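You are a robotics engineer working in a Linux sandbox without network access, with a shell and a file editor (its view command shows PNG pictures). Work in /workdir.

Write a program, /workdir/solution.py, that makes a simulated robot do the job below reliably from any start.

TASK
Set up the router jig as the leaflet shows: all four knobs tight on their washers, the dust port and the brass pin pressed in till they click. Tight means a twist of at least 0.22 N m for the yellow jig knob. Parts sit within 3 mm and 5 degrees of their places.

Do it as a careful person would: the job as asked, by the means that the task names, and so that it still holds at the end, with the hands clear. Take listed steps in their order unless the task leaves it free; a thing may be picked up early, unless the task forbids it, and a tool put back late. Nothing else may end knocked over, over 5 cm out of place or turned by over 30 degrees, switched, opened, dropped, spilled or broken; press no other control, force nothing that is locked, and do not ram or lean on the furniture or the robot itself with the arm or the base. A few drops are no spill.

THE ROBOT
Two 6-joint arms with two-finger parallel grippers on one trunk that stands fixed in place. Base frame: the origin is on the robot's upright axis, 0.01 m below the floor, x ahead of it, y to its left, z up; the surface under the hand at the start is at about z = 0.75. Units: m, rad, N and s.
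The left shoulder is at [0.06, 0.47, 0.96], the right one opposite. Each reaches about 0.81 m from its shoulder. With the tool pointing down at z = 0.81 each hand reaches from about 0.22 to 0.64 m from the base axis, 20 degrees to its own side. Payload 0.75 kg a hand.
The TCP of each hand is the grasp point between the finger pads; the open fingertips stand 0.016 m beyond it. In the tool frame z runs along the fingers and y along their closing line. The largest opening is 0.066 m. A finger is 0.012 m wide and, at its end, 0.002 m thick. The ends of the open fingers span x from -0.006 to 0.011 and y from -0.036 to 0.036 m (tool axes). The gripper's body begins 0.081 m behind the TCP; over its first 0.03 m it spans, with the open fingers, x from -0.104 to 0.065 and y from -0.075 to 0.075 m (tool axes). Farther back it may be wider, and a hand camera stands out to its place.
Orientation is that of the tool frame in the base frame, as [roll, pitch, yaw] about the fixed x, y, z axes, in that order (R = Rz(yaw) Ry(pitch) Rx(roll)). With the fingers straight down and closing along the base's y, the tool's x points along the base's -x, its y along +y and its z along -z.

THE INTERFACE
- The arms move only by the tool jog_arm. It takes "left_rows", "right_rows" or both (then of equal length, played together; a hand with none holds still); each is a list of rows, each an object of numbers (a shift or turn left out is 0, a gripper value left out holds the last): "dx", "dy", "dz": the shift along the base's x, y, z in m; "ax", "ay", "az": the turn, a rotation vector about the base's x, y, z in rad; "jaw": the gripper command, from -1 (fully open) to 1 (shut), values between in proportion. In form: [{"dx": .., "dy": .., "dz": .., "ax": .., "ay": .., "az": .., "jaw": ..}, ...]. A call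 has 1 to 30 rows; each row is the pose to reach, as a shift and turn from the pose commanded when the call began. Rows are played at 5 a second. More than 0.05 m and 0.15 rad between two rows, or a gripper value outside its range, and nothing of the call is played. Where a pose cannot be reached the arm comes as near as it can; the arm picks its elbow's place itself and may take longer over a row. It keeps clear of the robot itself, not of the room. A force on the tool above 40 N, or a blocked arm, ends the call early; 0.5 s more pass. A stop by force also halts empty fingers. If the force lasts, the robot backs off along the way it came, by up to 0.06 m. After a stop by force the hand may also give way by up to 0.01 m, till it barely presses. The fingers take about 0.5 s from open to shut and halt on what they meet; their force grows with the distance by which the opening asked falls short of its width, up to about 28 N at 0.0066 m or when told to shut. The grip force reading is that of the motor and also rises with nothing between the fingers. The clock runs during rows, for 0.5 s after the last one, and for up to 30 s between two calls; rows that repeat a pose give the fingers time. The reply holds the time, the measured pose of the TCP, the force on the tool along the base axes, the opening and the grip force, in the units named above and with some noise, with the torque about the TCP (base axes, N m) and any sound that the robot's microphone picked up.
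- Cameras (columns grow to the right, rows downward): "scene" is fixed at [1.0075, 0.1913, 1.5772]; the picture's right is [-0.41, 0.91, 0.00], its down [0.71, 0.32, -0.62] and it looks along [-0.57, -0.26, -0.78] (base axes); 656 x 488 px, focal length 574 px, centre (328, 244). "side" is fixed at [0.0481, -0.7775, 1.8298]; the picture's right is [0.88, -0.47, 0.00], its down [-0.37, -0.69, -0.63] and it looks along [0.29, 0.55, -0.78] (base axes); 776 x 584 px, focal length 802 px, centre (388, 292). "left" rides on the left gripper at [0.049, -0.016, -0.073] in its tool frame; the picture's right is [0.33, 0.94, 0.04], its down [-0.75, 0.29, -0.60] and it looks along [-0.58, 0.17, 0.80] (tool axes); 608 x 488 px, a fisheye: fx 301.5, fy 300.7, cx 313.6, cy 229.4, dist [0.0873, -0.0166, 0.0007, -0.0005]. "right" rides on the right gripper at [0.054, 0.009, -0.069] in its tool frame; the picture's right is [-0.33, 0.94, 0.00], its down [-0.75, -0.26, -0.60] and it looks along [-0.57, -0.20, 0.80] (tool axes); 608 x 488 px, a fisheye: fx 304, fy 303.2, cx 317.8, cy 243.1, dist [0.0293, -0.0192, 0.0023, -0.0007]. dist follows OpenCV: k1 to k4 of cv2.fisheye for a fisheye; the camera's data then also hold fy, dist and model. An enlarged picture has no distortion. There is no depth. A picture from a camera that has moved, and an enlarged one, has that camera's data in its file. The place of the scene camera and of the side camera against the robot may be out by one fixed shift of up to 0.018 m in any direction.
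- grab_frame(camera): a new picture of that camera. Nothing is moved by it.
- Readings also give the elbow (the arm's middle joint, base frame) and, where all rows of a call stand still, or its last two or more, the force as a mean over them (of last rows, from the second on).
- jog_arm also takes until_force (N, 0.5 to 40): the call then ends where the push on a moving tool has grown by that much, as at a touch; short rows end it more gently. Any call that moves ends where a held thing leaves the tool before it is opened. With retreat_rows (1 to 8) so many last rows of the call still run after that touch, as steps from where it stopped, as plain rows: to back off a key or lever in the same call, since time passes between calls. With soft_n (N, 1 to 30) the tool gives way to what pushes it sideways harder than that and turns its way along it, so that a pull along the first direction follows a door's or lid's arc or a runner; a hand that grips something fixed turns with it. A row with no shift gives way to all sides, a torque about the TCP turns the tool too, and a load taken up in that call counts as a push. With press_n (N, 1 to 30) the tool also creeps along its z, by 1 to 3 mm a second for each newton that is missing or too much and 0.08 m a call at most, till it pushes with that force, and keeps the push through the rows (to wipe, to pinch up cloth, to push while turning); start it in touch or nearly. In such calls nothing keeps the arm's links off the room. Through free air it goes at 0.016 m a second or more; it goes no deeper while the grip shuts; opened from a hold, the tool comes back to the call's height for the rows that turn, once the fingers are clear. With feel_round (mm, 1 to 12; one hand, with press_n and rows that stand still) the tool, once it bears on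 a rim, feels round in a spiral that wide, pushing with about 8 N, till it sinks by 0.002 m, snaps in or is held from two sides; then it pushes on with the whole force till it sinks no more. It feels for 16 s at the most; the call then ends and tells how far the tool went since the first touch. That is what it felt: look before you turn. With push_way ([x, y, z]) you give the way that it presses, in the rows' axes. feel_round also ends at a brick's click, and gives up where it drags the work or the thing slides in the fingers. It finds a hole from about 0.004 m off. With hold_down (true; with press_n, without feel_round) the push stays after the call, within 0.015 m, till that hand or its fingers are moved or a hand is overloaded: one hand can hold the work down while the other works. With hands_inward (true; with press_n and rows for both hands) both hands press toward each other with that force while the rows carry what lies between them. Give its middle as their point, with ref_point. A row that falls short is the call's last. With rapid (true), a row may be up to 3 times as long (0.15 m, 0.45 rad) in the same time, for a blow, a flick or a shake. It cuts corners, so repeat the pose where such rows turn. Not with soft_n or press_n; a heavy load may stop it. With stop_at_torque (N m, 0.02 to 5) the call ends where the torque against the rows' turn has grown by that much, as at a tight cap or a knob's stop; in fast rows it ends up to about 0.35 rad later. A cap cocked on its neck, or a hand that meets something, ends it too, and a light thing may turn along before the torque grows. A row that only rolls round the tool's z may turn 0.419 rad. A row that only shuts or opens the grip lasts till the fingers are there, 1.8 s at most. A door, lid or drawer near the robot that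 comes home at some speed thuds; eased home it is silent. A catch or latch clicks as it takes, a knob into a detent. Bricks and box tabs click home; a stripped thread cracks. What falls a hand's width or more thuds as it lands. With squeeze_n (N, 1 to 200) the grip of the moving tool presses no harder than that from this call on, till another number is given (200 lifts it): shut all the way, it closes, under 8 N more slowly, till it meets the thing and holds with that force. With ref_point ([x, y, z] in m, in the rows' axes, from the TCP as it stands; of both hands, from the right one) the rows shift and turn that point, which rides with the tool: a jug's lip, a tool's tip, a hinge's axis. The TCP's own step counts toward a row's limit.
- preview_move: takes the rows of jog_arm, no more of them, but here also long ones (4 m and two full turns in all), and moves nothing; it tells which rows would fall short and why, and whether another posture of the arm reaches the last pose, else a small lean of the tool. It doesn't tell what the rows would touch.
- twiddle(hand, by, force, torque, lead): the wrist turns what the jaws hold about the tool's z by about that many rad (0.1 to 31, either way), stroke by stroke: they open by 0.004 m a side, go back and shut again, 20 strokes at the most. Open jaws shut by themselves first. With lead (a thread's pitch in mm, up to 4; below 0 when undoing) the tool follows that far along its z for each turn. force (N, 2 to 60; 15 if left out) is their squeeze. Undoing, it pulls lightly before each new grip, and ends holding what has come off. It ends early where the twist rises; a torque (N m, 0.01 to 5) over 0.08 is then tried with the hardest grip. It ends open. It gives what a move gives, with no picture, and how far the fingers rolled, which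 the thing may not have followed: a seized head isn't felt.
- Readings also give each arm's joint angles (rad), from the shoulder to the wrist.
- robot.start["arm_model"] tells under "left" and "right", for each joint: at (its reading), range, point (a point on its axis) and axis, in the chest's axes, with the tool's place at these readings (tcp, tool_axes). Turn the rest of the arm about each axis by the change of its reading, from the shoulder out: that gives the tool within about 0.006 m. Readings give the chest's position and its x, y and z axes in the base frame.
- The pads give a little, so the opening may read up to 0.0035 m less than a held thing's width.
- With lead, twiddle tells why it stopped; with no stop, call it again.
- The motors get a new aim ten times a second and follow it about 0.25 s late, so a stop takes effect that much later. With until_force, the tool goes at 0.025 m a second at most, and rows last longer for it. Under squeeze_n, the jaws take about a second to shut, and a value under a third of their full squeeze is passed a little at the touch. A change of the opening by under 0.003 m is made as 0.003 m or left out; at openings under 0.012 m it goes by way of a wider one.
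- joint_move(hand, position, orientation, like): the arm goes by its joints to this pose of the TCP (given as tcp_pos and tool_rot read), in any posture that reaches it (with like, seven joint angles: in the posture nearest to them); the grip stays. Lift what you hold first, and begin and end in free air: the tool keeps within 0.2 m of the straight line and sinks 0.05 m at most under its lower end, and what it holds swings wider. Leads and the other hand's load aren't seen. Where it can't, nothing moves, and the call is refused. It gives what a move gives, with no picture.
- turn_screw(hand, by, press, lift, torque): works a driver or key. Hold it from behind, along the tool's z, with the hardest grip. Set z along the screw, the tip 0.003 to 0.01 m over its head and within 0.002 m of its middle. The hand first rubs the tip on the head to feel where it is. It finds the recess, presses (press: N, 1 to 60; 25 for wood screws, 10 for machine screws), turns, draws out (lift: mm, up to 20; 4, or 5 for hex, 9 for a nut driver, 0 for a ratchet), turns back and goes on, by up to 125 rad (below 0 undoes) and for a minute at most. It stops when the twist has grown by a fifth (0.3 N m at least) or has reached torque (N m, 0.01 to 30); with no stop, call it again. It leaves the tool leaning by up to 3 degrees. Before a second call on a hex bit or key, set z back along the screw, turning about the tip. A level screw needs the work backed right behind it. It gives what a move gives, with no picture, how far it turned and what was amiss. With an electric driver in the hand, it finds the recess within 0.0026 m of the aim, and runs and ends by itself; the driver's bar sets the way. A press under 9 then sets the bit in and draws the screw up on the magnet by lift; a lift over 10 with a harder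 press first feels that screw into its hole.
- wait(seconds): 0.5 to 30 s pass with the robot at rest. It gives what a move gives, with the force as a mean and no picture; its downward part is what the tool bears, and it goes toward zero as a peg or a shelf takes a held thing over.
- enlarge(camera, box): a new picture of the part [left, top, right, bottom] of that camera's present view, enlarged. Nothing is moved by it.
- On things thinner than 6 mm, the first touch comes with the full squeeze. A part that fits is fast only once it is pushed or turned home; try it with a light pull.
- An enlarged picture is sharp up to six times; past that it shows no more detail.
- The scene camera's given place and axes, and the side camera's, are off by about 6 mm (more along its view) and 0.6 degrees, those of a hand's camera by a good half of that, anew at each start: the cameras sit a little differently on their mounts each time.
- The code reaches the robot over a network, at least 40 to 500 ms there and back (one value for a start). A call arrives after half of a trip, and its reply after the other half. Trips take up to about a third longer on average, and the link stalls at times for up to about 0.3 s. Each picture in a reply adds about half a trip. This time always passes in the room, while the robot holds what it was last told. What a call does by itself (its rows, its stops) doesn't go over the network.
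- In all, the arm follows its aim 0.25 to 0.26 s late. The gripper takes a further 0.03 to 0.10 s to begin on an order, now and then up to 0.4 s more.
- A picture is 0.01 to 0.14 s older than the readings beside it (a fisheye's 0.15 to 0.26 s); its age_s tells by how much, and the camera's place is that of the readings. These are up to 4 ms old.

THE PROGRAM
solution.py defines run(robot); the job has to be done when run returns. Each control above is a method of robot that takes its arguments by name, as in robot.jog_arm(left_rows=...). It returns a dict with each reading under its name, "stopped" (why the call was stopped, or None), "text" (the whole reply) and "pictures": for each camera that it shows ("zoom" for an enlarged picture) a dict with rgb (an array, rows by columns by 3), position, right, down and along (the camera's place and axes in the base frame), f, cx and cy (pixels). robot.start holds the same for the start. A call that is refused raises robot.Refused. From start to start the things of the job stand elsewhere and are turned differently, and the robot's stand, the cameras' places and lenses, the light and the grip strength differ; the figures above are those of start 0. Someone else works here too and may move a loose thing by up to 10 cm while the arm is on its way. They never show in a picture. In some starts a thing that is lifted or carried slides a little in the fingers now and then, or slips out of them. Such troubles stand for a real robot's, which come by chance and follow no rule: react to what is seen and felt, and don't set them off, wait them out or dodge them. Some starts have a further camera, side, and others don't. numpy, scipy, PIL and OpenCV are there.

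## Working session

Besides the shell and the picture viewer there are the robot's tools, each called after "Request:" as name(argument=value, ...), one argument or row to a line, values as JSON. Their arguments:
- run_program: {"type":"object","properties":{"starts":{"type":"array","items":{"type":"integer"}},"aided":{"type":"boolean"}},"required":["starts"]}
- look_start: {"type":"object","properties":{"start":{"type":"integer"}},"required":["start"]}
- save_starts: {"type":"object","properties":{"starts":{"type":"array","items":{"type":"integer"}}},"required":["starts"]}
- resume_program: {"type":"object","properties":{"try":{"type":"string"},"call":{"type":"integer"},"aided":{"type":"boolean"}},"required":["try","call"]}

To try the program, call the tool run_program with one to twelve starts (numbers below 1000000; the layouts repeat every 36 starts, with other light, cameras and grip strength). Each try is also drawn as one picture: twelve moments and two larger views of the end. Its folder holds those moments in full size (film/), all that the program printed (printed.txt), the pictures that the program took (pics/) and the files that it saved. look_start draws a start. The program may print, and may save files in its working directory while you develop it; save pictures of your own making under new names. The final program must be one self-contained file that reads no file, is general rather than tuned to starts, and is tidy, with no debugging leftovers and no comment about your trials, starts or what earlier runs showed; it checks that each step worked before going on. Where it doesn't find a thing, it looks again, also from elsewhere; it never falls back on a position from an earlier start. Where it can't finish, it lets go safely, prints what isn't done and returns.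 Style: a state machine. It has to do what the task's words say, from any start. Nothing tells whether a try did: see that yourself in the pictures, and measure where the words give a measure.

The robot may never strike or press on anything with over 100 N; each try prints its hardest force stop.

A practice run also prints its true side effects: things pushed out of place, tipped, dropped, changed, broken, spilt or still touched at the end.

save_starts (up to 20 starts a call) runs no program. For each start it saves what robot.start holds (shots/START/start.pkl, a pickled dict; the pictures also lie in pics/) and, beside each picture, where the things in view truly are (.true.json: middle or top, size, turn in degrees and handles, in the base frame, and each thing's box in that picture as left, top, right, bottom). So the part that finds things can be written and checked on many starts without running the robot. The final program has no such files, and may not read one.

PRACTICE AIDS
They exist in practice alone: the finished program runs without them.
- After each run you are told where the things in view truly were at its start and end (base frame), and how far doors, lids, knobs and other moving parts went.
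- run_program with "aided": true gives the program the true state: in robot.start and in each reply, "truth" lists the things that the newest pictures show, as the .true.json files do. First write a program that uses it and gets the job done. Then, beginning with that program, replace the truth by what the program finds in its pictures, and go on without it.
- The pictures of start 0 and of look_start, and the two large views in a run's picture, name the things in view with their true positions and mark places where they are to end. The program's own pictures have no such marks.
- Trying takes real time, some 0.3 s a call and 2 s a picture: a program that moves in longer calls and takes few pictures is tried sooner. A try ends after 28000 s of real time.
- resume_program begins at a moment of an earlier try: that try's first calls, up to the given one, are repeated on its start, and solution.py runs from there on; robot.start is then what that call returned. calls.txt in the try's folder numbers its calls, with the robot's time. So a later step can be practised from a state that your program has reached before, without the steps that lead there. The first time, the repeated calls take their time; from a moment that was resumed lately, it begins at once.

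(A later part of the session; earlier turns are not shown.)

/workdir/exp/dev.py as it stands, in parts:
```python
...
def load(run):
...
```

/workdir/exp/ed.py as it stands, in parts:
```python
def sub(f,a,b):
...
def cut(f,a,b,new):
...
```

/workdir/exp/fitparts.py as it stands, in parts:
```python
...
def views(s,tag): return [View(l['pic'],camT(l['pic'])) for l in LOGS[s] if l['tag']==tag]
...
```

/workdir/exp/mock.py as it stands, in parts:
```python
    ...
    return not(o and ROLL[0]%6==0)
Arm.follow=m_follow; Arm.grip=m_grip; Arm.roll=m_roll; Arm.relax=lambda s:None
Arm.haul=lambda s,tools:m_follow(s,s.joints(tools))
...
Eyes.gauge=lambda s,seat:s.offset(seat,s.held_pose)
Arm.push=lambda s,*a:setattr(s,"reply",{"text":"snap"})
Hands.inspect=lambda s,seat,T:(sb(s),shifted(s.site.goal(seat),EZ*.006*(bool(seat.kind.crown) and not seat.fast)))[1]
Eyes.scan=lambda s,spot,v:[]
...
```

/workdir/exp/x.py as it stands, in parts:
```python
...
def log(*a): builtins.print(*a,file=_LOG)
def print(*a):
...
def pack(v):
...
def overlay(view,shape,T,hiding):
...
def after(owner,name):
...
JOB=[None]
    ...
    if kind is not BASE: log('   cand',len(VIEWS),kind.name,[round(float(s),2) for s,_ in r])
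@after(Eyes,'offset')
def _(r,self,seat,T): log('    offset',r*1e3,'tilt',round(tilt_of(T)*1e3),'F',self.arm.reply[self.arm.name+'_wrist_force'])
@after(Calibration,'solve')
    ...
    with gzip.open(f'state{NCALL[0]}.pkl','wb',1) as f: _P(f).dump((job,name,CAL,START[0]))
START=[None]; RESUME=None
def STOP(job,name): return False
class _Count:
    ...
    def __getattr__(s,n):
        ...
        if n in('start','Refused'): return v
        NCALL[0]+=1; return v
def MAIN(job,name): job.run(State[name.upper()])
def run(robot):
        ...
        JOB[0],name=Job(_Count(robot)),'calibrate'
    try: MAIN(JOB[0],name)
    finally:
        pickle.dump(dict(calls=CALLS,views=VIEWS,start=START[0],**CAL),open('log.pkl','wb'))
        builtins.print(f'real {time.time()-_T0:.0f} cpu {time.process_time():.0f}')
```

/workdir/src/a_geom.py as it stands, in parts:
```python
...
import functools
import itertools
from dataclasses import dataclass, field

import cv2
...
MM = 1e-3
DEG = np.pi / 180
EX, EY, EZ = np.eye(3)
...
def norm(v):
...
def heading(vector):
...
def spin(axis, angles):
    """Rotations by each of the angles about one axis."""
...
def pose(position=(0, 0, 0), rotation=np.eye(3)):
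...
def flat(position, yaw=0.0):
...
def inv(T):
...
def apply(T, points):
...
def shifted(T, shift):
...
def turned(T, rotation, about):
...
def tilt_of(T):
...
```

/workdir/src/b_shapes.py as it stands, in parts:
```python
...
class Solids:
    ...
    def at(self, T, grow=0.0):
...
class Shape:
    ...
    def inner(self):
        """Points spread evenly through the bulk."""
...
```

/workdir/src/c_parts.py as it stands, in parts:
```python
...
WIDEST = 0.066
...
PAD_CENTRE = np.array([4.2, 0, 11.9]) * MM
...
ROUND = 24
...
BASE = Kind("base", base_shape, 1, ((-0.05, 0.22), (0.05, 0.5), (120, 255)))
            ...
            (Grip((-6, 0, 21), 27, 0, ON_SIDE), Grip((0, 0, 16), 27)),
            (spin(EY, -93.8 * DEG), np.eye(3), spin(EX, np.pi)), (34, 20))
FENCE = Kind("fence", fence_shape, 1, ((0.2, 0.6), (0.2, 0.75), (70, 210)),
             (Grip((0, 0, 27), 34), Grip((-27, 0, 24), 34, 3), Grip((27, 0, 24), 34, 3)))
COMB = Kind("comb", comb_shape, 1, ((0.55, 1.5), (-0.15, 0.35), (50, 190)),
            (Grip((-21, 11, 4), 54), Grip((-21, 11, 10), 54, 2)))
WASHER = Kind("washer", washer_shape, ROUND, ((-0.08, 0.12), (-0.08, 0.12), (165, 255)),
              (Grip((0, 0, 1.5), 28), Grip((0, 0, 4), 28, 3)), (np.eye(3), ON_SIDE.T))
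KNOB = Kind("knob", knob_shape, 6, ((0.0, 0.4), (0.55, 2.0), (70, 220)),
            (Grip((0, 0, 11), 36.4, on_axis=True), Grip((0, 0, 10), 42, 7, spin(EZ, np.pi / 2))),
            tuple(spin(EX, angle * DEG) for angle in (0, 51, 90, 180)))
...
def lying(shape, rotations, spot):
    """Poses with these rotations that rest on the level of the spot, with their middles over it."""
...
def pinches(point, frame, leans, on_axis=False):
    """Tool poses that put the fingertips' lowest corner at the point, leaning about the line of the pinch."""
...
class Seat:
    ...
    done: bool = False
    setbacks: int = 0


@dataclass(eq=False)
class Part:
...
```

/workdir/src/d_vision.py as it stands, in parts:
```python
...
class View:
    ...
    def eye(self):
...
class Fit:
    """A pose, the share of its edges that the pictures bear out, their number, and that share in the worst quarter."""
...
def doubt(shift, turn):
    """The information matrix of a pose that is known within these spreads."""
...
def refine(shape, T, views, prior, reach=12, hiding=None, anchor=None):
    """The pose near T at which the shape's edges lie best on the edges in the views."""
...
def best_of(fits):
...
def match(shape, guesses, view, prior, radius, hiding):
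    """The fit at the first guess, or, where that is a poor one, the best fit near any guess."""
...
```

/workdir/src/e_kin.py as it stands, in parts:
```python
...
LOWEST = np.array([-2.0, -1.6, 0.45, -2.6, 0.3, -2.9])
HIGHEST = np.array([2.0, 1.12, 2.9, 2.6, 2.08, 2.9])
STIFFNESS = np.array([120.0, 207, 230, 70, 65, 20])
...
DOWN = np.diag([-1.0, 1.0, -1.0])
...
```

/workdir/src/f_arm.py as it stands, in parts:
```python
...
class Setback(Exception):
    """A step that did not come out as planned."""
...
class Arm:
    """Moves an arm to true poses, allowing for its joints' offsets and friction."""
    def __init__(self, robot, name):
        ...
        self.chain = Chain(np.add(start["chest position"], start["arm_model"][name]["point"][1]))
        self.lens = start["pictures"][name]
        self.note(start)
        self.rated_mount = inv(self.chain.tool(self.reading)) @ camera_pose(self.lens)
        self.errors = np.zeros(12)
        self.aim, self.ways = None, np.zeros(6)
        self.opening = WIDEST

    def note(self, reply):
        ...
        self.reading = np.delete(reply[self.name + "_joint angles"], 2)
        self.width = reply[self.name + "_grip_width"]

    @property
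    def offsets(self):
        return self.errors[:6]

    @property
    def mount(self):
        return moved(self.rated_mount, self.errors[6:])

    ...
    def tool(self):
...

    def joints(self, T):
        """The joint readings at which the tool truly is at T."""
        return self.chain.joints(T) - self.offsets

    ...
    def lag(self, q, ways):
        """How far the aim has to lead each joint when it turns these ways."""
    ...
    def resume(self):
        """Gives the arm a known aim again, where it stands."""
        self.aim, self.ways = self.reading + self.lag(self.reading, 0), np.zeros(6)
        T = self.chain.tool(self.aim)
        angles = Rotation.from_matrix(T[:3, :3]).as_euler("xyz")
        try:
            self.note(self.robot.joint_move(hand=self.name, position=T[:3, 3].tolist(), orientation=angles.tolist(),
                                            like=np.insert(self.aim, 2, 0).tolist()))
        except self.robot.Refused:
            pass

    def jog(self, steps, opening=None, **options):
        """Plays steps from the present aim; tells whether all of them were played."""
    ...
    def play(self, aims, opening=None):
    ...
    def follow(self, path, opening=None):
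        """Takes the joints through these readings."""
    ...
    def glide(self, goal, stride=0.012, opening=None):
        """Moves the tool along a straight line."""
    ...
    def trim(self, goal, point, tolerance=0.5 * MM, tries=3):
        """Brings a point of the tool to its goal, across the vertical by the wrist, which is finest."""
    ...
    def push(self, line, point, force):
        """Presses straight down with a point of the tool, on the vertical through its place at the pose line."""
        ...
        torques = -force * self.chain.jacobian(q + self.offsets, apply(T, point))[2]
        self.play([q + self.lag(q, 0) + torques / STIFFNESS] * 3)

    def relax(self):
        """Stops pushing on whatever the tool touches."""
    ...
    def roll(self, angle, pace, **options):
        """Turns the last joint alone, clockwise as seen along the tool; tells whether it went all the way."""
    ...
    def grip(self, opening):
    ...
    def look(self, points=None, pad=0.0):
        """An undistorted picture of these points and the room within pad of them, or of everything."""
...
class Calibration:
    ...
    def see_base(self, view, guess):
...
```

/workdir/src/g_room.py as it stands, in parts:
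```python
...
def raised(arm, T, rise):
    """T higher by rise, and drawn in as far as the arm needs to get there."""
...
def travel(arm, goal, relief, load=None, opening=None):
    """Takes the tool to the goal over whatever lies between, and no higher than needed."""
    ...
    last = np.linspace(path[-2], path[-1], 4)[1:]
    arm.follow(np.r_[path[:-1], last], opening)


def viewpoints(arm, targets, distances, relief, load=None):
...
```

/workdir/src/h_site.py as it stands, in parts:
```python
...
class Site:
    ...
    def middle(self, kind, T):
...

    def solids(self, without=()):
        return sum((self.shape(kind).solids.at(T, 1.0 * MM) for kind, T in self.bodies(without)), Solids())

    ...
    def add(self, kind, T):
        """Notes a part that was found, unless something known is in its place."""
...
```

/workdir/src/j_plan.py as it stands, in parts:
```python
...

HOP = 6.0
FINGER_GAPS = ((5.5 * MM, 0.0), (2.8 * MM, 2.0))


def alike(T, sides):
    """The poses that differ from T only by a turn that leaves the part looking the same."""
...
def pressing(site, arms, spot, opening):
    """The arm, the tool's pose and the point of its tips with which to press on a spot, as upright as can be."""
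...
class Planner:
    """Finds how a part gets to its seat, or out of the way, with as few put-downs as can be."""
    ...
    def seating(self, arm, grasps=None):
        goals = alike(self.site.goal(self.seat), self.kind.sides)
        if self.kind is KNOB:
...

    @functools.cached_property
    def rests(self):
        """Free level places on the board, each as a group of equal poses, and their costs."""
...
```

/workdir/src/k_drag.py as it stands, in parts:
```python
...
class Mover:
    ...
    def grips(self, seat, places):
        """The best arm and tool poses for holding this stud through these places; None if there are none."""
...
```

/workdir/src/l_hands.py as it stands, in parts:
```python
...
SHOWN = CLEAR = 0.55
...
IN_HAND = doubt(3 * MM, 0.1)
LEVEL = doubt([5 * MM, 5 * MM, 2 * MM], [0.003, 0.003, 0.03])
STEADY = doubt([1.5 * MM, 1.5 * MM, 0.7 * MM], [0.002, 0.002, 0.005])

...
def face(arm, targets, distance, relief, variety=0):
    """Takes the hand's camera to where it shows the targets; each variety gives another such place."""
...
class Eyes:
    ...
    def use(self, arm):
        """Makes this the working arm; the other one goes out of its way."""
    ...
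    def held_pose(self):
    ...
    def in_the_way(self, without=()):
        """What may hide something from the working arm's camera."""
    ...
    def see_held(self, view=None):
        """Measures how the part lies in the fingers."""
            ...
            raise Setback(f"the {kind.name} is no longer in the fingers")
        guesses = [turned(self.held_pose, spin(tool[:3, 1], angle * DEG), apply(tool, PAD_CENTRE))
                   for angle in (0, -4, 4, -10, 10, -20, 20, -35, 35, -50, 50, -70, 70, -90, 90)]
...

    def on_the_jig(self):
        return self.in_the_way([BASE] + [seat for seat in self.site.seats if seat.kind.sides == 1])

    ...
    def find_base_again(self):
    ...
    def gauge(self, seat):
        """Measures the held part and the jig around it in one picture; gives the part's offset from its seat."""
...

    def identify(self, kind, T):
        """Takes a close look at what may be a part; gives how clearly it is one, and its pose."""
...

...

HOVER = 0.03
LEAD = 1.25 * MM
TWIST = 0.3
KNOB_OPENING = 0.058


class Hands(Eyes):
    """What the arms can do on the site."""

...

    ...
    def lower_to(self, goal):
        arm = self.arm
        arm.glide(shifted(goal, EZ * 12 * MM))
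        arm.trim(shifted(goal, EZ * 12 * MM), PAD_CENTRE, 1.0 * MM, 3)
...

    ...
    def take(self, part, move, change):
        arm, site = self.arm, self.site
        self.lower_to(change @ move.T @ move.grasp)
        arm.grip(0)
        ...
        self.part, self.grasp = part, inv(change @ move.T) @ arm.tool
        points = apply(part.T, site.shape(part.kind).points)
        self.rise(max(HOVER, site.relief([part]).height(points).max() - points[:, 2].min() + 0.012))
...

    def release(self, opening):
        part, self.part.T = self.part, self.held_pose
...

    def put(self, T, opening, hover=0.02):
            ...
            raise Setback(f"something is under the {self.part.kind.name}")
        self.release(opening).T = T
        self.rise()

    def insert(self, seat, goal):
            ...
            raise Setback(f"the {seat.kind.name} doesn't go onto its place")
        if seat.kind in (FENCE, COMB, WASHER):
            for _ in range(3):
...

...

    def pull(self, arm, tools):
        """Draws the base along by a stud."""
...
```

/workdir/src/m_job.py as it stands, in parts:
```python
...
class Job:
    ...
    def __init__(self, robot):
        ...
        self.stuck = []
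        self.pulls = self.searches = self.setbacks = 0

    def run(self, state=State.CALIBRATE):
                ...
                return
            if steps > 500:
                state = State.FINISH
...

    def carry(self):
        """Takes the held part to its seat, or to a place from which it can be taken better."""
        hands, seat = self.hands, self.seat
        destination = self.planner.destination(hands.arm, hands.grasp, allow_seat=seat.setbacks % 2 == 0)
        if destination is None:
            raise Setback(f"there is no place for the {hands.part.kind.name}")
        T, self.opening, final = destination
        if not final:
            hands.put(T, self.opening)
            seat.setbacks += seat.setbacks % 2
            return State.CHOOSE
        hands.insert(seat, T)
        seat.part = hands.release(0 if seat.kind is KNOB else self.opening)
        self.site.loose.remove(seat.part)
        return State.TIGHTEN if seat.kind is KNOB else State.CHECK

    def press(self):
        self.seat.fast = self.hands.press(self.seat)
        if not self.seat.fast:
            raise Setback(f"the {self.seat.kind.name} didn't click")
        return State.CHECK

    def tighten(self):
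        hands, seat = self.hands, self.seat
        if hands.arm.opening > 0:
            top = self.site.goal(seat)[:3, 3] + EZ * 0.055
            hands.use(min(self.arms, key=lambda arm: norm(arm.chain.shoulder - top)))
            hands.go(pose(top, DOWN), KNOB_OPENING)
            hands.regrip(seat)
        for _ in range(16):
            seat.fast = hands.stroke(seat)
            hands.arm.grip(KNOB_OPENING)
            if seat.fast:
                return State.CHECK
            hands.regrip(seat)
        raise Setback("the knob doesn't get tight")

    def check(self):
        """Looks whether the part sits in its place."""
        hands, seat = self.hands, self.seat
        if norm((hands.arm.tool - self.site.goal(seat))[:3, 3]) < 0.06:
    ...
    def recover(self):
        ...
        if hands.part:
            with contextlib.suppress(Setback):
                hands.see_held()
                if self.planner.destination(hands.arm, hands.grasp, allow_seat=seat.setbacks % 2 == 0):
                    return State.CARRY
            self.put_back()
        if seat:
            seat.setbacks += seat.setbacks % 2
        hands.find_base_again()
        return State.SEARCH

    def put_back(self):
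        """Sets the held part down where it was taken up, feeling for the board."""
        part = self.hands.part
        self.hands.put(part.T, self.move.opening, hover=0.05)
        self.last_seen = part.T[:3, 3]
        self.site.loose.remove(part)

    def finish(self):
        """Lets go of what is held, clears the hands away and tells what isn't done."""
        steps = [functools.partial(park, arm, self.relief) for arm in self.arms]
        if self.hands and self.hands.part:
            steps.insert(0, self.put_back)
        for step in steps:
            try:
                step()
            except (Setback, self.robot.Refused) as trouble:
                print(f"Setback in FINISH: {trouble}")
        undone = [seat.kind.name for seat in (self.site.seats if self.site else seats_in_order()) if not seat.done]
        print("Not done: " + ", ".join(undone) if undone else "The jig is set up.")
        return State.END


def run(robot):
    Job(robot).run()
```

```bash
cd /workdir && cat exp/ed.py && cp -r src tmp/src_013 && cat > tmp/ed1.py <<'E'
exec(open('/workdir/exp/ed.py').read())
F='src/f_arm.py'
sub(F,'''        self.lens = start["pictures"][name]
''','''        self.lens = start["pictures"][name]
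        self.clicks = 0
''')
sub(F,'''        self.width = reply[self.name + "_grip_width"]
''','''        self.width = reply[self.name + "_grip_width"]
        self.twist = -self.chain.tool(self.reading)[:3, 2] @ reply[self.name + "_moment"]
        self.clicks += bool(re.search("heard:.*(snap|click)", reply["text"]))
''')
sub(F,'''        self.aim, self.ways = self.reading + self.lag(self.reading, 0), np.zeros(6)
        T = self''','''        self.aim, self.ways = self.reading + self.lag(self.reading, 0), np.zeros(6)
        self.anchor()

    def anchor(self):
        """Gives the aim as a whole, since the robot's sum of many steps strays from it."""
        T = self''')
sub(F,'''        try:
            self.note(self.robot.joint_move(hand=self.name, position=T[:3, 3].tolist(), orientation=angles.tolist(),
                                            like=np.insert(self.aim, 2, 0).tolist()))
        except self.robot.Refused:
            pass
''','''        with contextlib.suppress(self.robot.Refused):
            self.note(self.robot.joint_move(hand=self.name, position=T[:3, 3].tolist(), orientation=angles.tolist(),
                                            like=np.insert(self.aim, 2, 0).tolist()))
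''')
sub(F,"self.play([q + self.lag(q, 0) + torques / STIFFNESS] * 3)","self.play([q + self.lag(q, self.ways) + torques / STIFFNESS] * 2)")
sub('src/g_room.py','''    arm.follow(np.r_[path[:-1], last], opening)
''','''    arm.follow(np.r_[path[:-1], last], opening)
    arm.anchor()
''')
sub('src/a_geom.py','import itertools\n','import itertools\nimport re\n')
sub('src/c_parts.py','(34, 20))','(34, 22))')
sub('src/c_parts.py','    setbacks: int = 0\n','    setbacks: int = 0\n    takes: int = 0\n')
cut('src/j_plan.py','        goals = alike(self.site.goal(self.seat), self.kind.sides)','    @functools.cached_property\n    def rests','''        goals = alike(self.site.goal(self.seat), ROUND if self.kind.sides > 1 else 1)
        return goals, self.costs(arm, goals, grasps, rise=self.seat.depth * self.site.unit)

''')
H='src/l_hands.py'
sub(H,'''STEADY = ''','''ON_GUIDE = doubt([0.4 * MM, 0.4 * MM, 3 * MM], [0.015, 0.015, 0.15])
STEADY = ''')
cut(H,'        guesses = [turned(self.held_pose','    def on_the_jig','''        shape, hiding = self.site.shape(kind), self.in_the_way([self.part])
        view = view or self.arm.look(apply(self.held_pose, shape.points), 0.012)
        fit = Fit(self.held_pose)
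        for angles in ((0, -4, 4, -9, 9), (-16, 16, -25, 25), (-36, 36, -50, 50, -70, 70, -90, 90)):
            guesses = [turned(self.held_pose, spin(tool[:3, 1], a * DEG), apply(tool, PAD_CENTRE)) for a in angles]
            other = match(shape, guesses, view, IN_HAND, 8 * MM, hiding)
            fit = best_of([fit, other]) if other.points > max(0.5 * fit.points, 25) else fit
            if fit.support > SHOWN + 0.1:
                break
        if fit.support < SHOWN:
            raise Setback(f"the {kind.name} doesn't show in the fingers")
        self.grasp = inv(fit.T) @ tool

''')
sub(H,'''    def identify(self, kind, T):''','''    def inspect(self, seat):
        """The pose of the part on the seat's stud or in its hole; None if it doesn't show there."""
        site, kind = self.site, seat.kind
        self.see_base()
        shape, hiding = site.shape(kind), self.in_the_way([seat, BASE])
        turns = (0, 15, 30, 45) if kind is KNOB else (0,)
        guesses = [self.base @ flat(np.add(seat.spot, EZ * height) * site.unit, turn * DEG)
                   for height in np.arange(0, min(seat.depth, 13), 4) for turn in turns]
        view = self.arm.look(apply(guesses[0], shape.points), 0.014)
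        if kind.crown:
            hiding += site.shape(BASE).solids.at(self.base, 0)
        fits = [refine(shape, T, [view], ON_GUIDE, 20, hiding) for T in guesses]
        fit = best_of([Fit(guesses[0])] + [f for f in fits if norm(self.offset(seat, f.T)[:2]) < 2.5 * MM])
        return fit.T if fit.support > SHOWN and fit.points > 25 else None

    def identify(self, kind, T):''')
cut(H,'HOVER = 0.03','class Hands','''HOVER = 0.03
LEAD = 1.25 * MM
SNUG, TIGHT = 0.2, 0.44
KNOB_OPENING = 0.058
PUSHES = (3, 7, 11, 14, 17, 20, 23, 26, 29, 32, 35)


''')
cut(H,'        points = apply(part.T, site.shape(part.kind).points)','    def release','''        self.lift()
        self.see_held()

    def lift(self):
        """Raises the held part clear of all that is around it."""
        points = apply(self.held_pose, self.site.shape(self.part.kind).points)
        self.rise(max(HOVER, self.site.relief([self.part]).height(points, 2).max() - points[:, 2].min() + 0.012))

''')
sub(H,'''        arm, site = self.arm, self.site
        self.lower_to(change''','''        arm = self.arm
        self.lower_to(change''')
sub(H,'''        self.release(opening).T = T
''','''        self.arm.relax()
        part = self.release(opening)
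        part.T = shifted(T, (part.T - T)[:3, 3] * [1, 1, 0])
''')
cut(H,'        if seat.kind in (FENCE, COMB, WASHER):','    def pull(self','''        with contextlib.suppress(Setback):
            for _ in range(3 if seat.kind in (FENCE, COMB, WASHER) else 0):
                arm.glide(over(-1.5 * MM), 3 * MM)
                if self.gauge(seat)[2] < 1.5 * MM:
                    break

    def press(self, seat):
        """Presses with the fingertips on a part that stands in its hole, keeping it upright, till it clicks."""
        site = self.site
        top, opening = EZ * seat.kind.crown[0] * site.unit, seat.kind.crown[1] * site.unit
        arm, goal, point = pressing(site, self.arms, apply(site.goal(seat), top + EZ * 6 * MM), opening)
        self.use(arm)
        self.go(raised(arm, goal, 0.018), 0.04)
        T = self.inspect(seat)
        if T is None:
            raise Setback(f"the {seat.kind.name} doesn't show in its hole")
        spot = apply(self.base, np.array(seat.spot) * site.unit + top + self.offset(seat, T) * EZ)
        line = shifted(goal, spot - apply(goal, point))
        arm.glide(shifted(line, EZ * 5 * MM), 3 * MM, opening)
        arm.trim(shifted(line, EZ * 4 * MM), point, 0.7 * MM, 8)
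        arm.glide(line, 2 * MM)
        clicks, since = arm.clicks, 0
        with contextlib.suppress(Setback):
            for force in np.repeat(PUSHES, 2):
                arm.push(line, point, force)
                drift = (apply(arm.tool, point) - spot) * [1, 1, 0]
                line, since = shifted(line, -0.7 * drift), since + (arm.clicks > clicks)
                if since > 3 or norm(drift) > 6 * MM:
                    break
        arm.relax()
        arm.glide(raised(arm, arm.tool, 0.02), 4 * MM)
        arm.grip(0.04)

    def regrip(self, seat):
        """Takes the knob on its stud with the wrist wound back; gives how far it is from its washer."""
        arm = self.arm
        grasp = pinches(EZ * 11 * self.site.unit, np.eye(3), [0.0], on_axis=True)[0]
        arm.roll(LOWEST[5] + 0.5 - arm.wound, 0.4)
        T = self.inspect(seat)
        if T is None:
            raise Setback("the knob doesn't show on its stud")
        tools = alike(flat(apply(T, EZ * 0.012) - EZ * 0.012, heading(T[:, 0])), 6) @ grasp
        wound = arm.chain.side * arm.joints(tools)[:, 5]
        goal = tools[np.where(wound > LOWEST[5], wound, np.inf).argmin()]
        arm.glide(goal, 4 * MM)
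        arm.anchor()
        arm.trim(goal, PAD_CENTRE * [0, 1, 1], 0.6 * MM, 6)
        arm.grip(0)
        if not -4 * MM < arm.width - KNOB.grips[0].width * self.site.unit < 2 * MM:
            raise Setback("the fingers missed the knob")
        return self.offset(seat, T)[2]

    def stroke(self, gap):
        """Turns the gripped knob as far as the wrist goes, slowly near the washer; tells whether it got tight."""
        arm = self.arm
        arm.glide(shifted(arm.tool, -EZ * 2 * MM))
        free, running = (gap - 1.3 * MM) / LEAD * 2 * np.pi, True
        while running and arm.wound < HIGHEST[5] - 0.3:
            angle, pace, growth = (free, 0.25, TIGHT) if free > 1 else (2.0, 0.07, SNUG)
            angle = min(angle, HIGHEST[5] - 0.2 - arm.wound)
            running, free = arm.roll(angle, pace, stop_at_torque=growth) and arm.twist < SNUG, free - angle
        return not running and self.tighten()

    def tighten(self):
        """Turns on in small steps till the knob bears the full twist, or the base gives way to nearly that."""
        arm, twists = self.arm, []
        while len(twists) < 24 and arm.wound < HIGHEST[5] + 0.1:
            arm.roll(0.005 + 0.05 * max(TIGHT - arm.twist, 0), 0.01)
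            twists.append(arm.twist)
            if sum(twist > TIGHT for twist in twists) > 1 or sum(twist > 0.8 * TIGHT for twist in twists) > 8:
                arm.relax()
                return True
        arm.relax()
        return False

''')
sub(F,'''    def joints(self, T):
        """The joint readings''','''    @property
    def wound(self):
        """How far the last joint is turned clockwise, as seen along the tool."""
        return self.chain.side * self.reading[5]

    def joints(self, T):
        """The joint readings''')
J='src/m_job.py'
cut(J,'    def carry(self):','    def finish(self):','''    def carry(self):
        """Takes the held part to its seat, or to a place from which it can be taken better."""
        hands, seat = self.hands, self.seat
        destination = self.planner.destination(hands.arm, hands.grasp)
        if destination is None:
            raise Setback(f"there is no place for the {hands.part.kind.name}")
        T, opening, final = destination
        if not final:
            hands.put(T, opening)
            return State.CHOOSE
        self.clicks_before = self.clicks
        hands.insert(seat, T)
        seat.part = hands.release(opening)
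        self.site.loose.remove(seat.part)
        hands.rise()
        return State.CHECK

    def press(self):
        self.hands.press(self.seat)
        self.seat.fast = True
        return State.CHECK

    def tighten(self):
        hands, seat = self.hands, self.seat
        top = self.site.goal(seat)[:3, 3] + EZ * 0.06
        hands.use(min(self.arms, key=lambda arm: norm(arm.chain.shoulder - top)))
        hands.go(pose(top, DOWN), KNOB_OPENING)
        for _ in range(14):
            seat.fast = hands.stroke(hands.regrip(seat))
            hands.arm.grip(KNOB_OPENING)
            if seat.fast:
                hands.rise()
                return State.CHECK
        raise Setback("the knob doesn't get tight")

    def check(self):
        """Looks whether the part sits in its place, and what it still needs."""
        hands, seat, kind = self.hands, self.seat, self.seat.kind
        self.last_seen = self.site.goal(seat)[:3, 3]
        T = hands.inspect(seat)
        for variety in range(3):
            if T is None:
                face(hands.arm, apply(self.site.goal(seat), self.site.shape(kind).inner[::5]), 0.2, self.relief, variety)
                T = hands.inspect(seat)
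        if T is None:
            seat.part, seat.fast = None, False
            raise Setback(f"the {kind.name} is not in its place")
        down = hands.offset(seat, T)[2] < (4.0 if kind.crown and self.clicks > self.clicks_before else 2.2) * MM
        fastening = State.PRESS if kind.crown else State.TIGHTEN if kind is KNOB else None
        if fastening and not seat.fast:
            return fastening
        if down:
            seat.done = True
            print(f"The {kind.name} is in its place.")
            return State.CHOOSE
        seat.fast = False
        if not fastening:
            self.site.loose.append(Part(kind, T))
            seat.part = None
        raise Setback(f"the {kind.name} is not down yet")

    def recover(self):
        """Gets clear after a setback, lays down what is held, and takes stock."""
        hands, seat = self.hands, self.seat
        self.setbacks += 1
        if seat:
            seat.setbacks += 1
        if self.setbacks > (40 if hands else 3) or (seat and seat.setbacks > 12):
            return State.FINISH
        if not hands:
            return State.CALIBRATE
        if hands.part and hands.arm.width < 4 * MM:
            self.last_seen = hands.held_pose[:3, 3]
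            self.site.loose.remove(hands.release(0.02))
        if hands.part:
            self.lay_down()
        else:
            hands.arm.grip(max(hands.arm.opening, hands.arm.width + 0.012))
            hands.rise(0.04)
        hands.find_base_again()
        return State.SEARCH

    def lay_down(self):
        """Sets the held part on the board: properly if that can be done, else as it lies in the fingers."""
        hands, part = self.hands, self.hands.part
        hands.lift()
        with contextlib.suppress(Setback):
            hands.see_held()
        part.failures += 1
        planner = Planner(self.site, self.arms, part, self.planner.seat)
        destination = planner.destination(hands.arm, hands.grasp, allow_seat=False)
        hands.put(*(destination[:2] if destination else planner.dump(hands.arm, hands.grasp)))
        if not destination:
            self.last_seen = part.T[:3, 3]
            self.site.loose.remove(part)

''')
sub(J,'steps.insert(0, self.put_back)','steps.insert(0, self.lay_down)')
sub(J,'''        self.opening = WIDEST
''','')
sub(J,'self.pulls = self.searches = self.setbacks = 0','self.pulls = self.searches = self.setbacks = self.clicks_before = 0')
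sub(J,'''    @property
    def relief(self):''','''    @property
    def clicks(self):
        return sum(arm.clicks for arm in self.arms)

    @property
    def relief(self):''')
open('src/j_plan.py','a').write('''
    def dump(self, arm, grasp):
        """A pose in which to let go of a part that has turned in the fingers, and the opening for that."""
        shape, spots = self.site.shape(self.kind), self.site.middle(self.kind, self.rests[0][:60, 0])
        tools = flat((0, 0, 0), np.arange(12) * 30 * DEG) @ pose(rotation=DOWN)
        poses = np.concatenate([lying(shape, (tools @ inv(grasp))[:, :3, :3], np.r_[spot[:2], self.site.board[2, 3]])
                                for spot in [*spots, self.part.T[:3, 3]]])
        for height in (0, 0.005, 0.01, 0.02):
            costs, openings = self.costs(arm, shifted(poses, EZ * height), grasp[None])
            if np.isfinite(costs.min()):
                return shifted(poses[costs.argmin()], EZ * height), openings.flat[costs.argmin()]
        raise Setback(f"there is no room to lay the {self.kind.name} down")
''')
X='exp/x.py'
sub(X,"        NCALL[0]+=1; return v","        if time.time()-_T0>LIMIT: raise Timeout()\n        NCALL[0]+=1; return v")
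sub(X,"START=[None]; RESUME=None","class Timeout(BaseException): pass\nLIMIT=3600; START=[None]; RESUME=None")
sub(X,"    try: MAIN(JOB[0],name)\n","    try: MAIN(JOB[0],name)\n    except Timeout: print('TIMEOUT')\n")
sub(X,"""@after(Eyes,'offset')
def _(r,self,seat,T): log('    offset',r*1e3,'tilt',round(tilt_of(T)*1e3),'F',self.arm.reply[self.arm.name+'_wrist_force'])""","""@after(Eyes,'gauge')
def _(r,self,seat): log('    offset',r*1e3,'tilt',round(tilt_of(self.held_pose)*1e3),'F',self.arm.reply[self.arm.name+'_wrist_force'])
LASTFITS=[]
@after(None,'refine')
def _(r,shape,T,views,prior,reach=12,hiding=None,anchor=None):
    if prior is ON_GUIDE: LASTFITS.append((r,shape,views[0],hiding))
@after(Eyes,'inspect')
def _(r,self,seat):
    f,shape,view,hiding=max(LASTFITS,key=lambda x:x[0].support); n=overlay(view,shape,f.T,hiding)
    log(f'   #{n} inspect',r is not None,f'sup={f.support:.2f} n={f.points}',self.offset(seat,f.T)*1e3,'tilt',round(tilt_of(f.T)*1e3))
    if f.support<.68: VIEWS.append(('inspect',pack(view),n,seat.kind.name,self.base,seat.spot,hiding.planes))
    LASTFITS.clear()""")
E
python3 tmp/ed1.py && sed -n 91,96p src/a_geom.py && grep -n "most_lean" src/*.py; grep -n "def at" -A8 src/b_shapes.py; grep -n "def hide" -A16 src/b_shapes.py; python3 -c "
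import pickle; print(pickle.load(open('shots/0/start.pkl','rb')).keys())"
```

```text
def sub(f,a,b):
    f='/workdir/src/'+f if '/' not in f else f
    s=open(f).read(); assert s.count(a)==1,(f,a,s.count(a)); open(f,'w').write(s.replace(a,b))
def cut(f,a,b,new):
    "replace from the start of a up to the start of b"
    f='/workdir/src/'+f if '/' not in f else f
    s=open(f).read(); assert s.count(a)==1,(f,a,s.count(a)); i=s.index(a); j=s.index(b,i+1) if b else len(s); open(f,'w').write(s[:i]+new+s[j:])

def apply(T, points):
    if T.ndim > 2:
        return points @ np.swapaxes(T[..., :3, :3], -1, -2) + T[..., None, :3, 3]
    return np.asarray(points, float) @ T[:3, :3].T + T[:3, 3]

src/j_plan.py:21:def tool_costs(arm, tools, width, relief, rise=0.0, most_lean=58 * DEG):
src/j_plan.py:26:    index = np.flatnonzero((-tools[:, 2, 2] >= np.cos(most_lean)) & (np.abs(tools[:, 2, 1]) < 0.3) & (wrists < 0.61))
14:    def at(self, T, grow=0.0):
15-        placed = []
16-        for p in self.planes:
17-            n = p[:, :3] @ T[:3, :3].T
18-            placed.append(np.c_[n, p[:, 3] - n @ T[:3, 3] - grow])
19-        return Solids(placed)
20-
21-    def __add__(self, other):
22-        return Solids(self.planes + other.planes)
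24:    def hide(self, eye, points):
25-        """Which of the points the bodies hide from the eye."""
26-        hidden = np.zeros(len(points), bool)
27-        for p in self.planes:
28-            start = p[:, :3] @ eye + p[:, 3]
29-            rate = (points - eye) @ p[:, :3].T
30-            t = -start / np.where(np.abs(rate) < 1e-12, 1e-12, rate)
31-            enter = np.where(rate < 0, t, 0).max(1)
32-            leave = np.where(rate >= 0, t, 1).min(1)
33-            hidden |= enter < np.minimum(leave, 1)
34-        return hidden
35-
36-    def gap(self, points):
37-        """A lower bound of each point's distance to the bodies; negative inside."""
38-        gaps = [(points @ p[:, :3].T + p[:, 3]).max(1) for p in self.planes]
39-        return np.min(gaps, axis=0) if gaps else np.ones(len(points))
40-
dict_keys(['stopped', 'text', 'clock', 'left_tcp_pos', 'left_tool_rot', 'left_wrist_force', 'left_moment', 'left_grip_width', 'left_grasp_force', 'left_joint angles', 'left_elbow', 'right_tcp_pos', 'right_tool_rot', 'right_wrist_force', 'right_moment', 'right_grip_width', 'right_grasp_force', 'right_joint angles', 'right_elbow', 'chest position', 'chest axes', 'pictures', 'arm_model'])
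```

```bash
cd /workdir && cat > tmp/ed2.py <<'E'
exec(open('/workdir/exp/ed.py').read())
sub('h_site.py','''    def solids(self, without=()):
        return sum((self.shape(kind).solids.at(T, 1.0 * MM)''','''    def solids(self, without=(), grow=MM):
        return sum((self.shape(kind).solids.at(T, grow)''')
sub('l_hands.py','self.in_the_way([seat, BASE])','site.solids([seat], -0.5 * MM)')
sub('l_hands.py','''        if kind.crown:
            hiding += site.shape(BASE).solids.at(self.base, 0)
''','')
sub('j_plan.py',', rise=0.0, most_lean=58 * DEG):',', rise=0.0):')
sub('j_plan.py','np.cos(most_lean)','np.cos(MOST_LEAN)')
sub('j_plan.py','HOP = 6.0\n','HOP = 6.0\nMOST_LEAN = 58 * DEG\n')
sub('m_job.py','steps > 500','steps > 320')
M='/workdir/exp/mock.py'
sub(M,'Arm.relax=lambda s:None','Arm.relax=Arm.anchor=lambda s:None; Hands.tighten=lambda s:True')
sub(M,'setattr(s,"reply",{"text":"snap"})','setattr(s,"clicks",s.clicks+1)')
sub(M,'lambda s,seat,T:(sb','lambda s,seat:(sb')
E
python3 tmp/ed2.py && echo "LIMIT=3000" > tmp/o.py && exp/build.sh exp/x.py exp/skip.py tmp/o.py && timeout 500 python3 exp/mock.py 0 5 1
```

```text
2462 solution.py
5 takes=15 pulls=3 9s ['The jig is set up.'] 
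1 takes=4 pulls=2 16s ['Setback in CHOOSE: there is no way to bring the brass pin to its place', 'Not done: brass pin, fence, dust port, comb, comb, washer, washer, washer, washer, knob, k'] 
```

```bash
cd /workdir
(OMP_NUM_THREADS=1 nice -n 19 timeout 2500 python3 exp/mock.py 0 > tmp/mock0.txt 2>&1 &)
```

```text
(no output)
```

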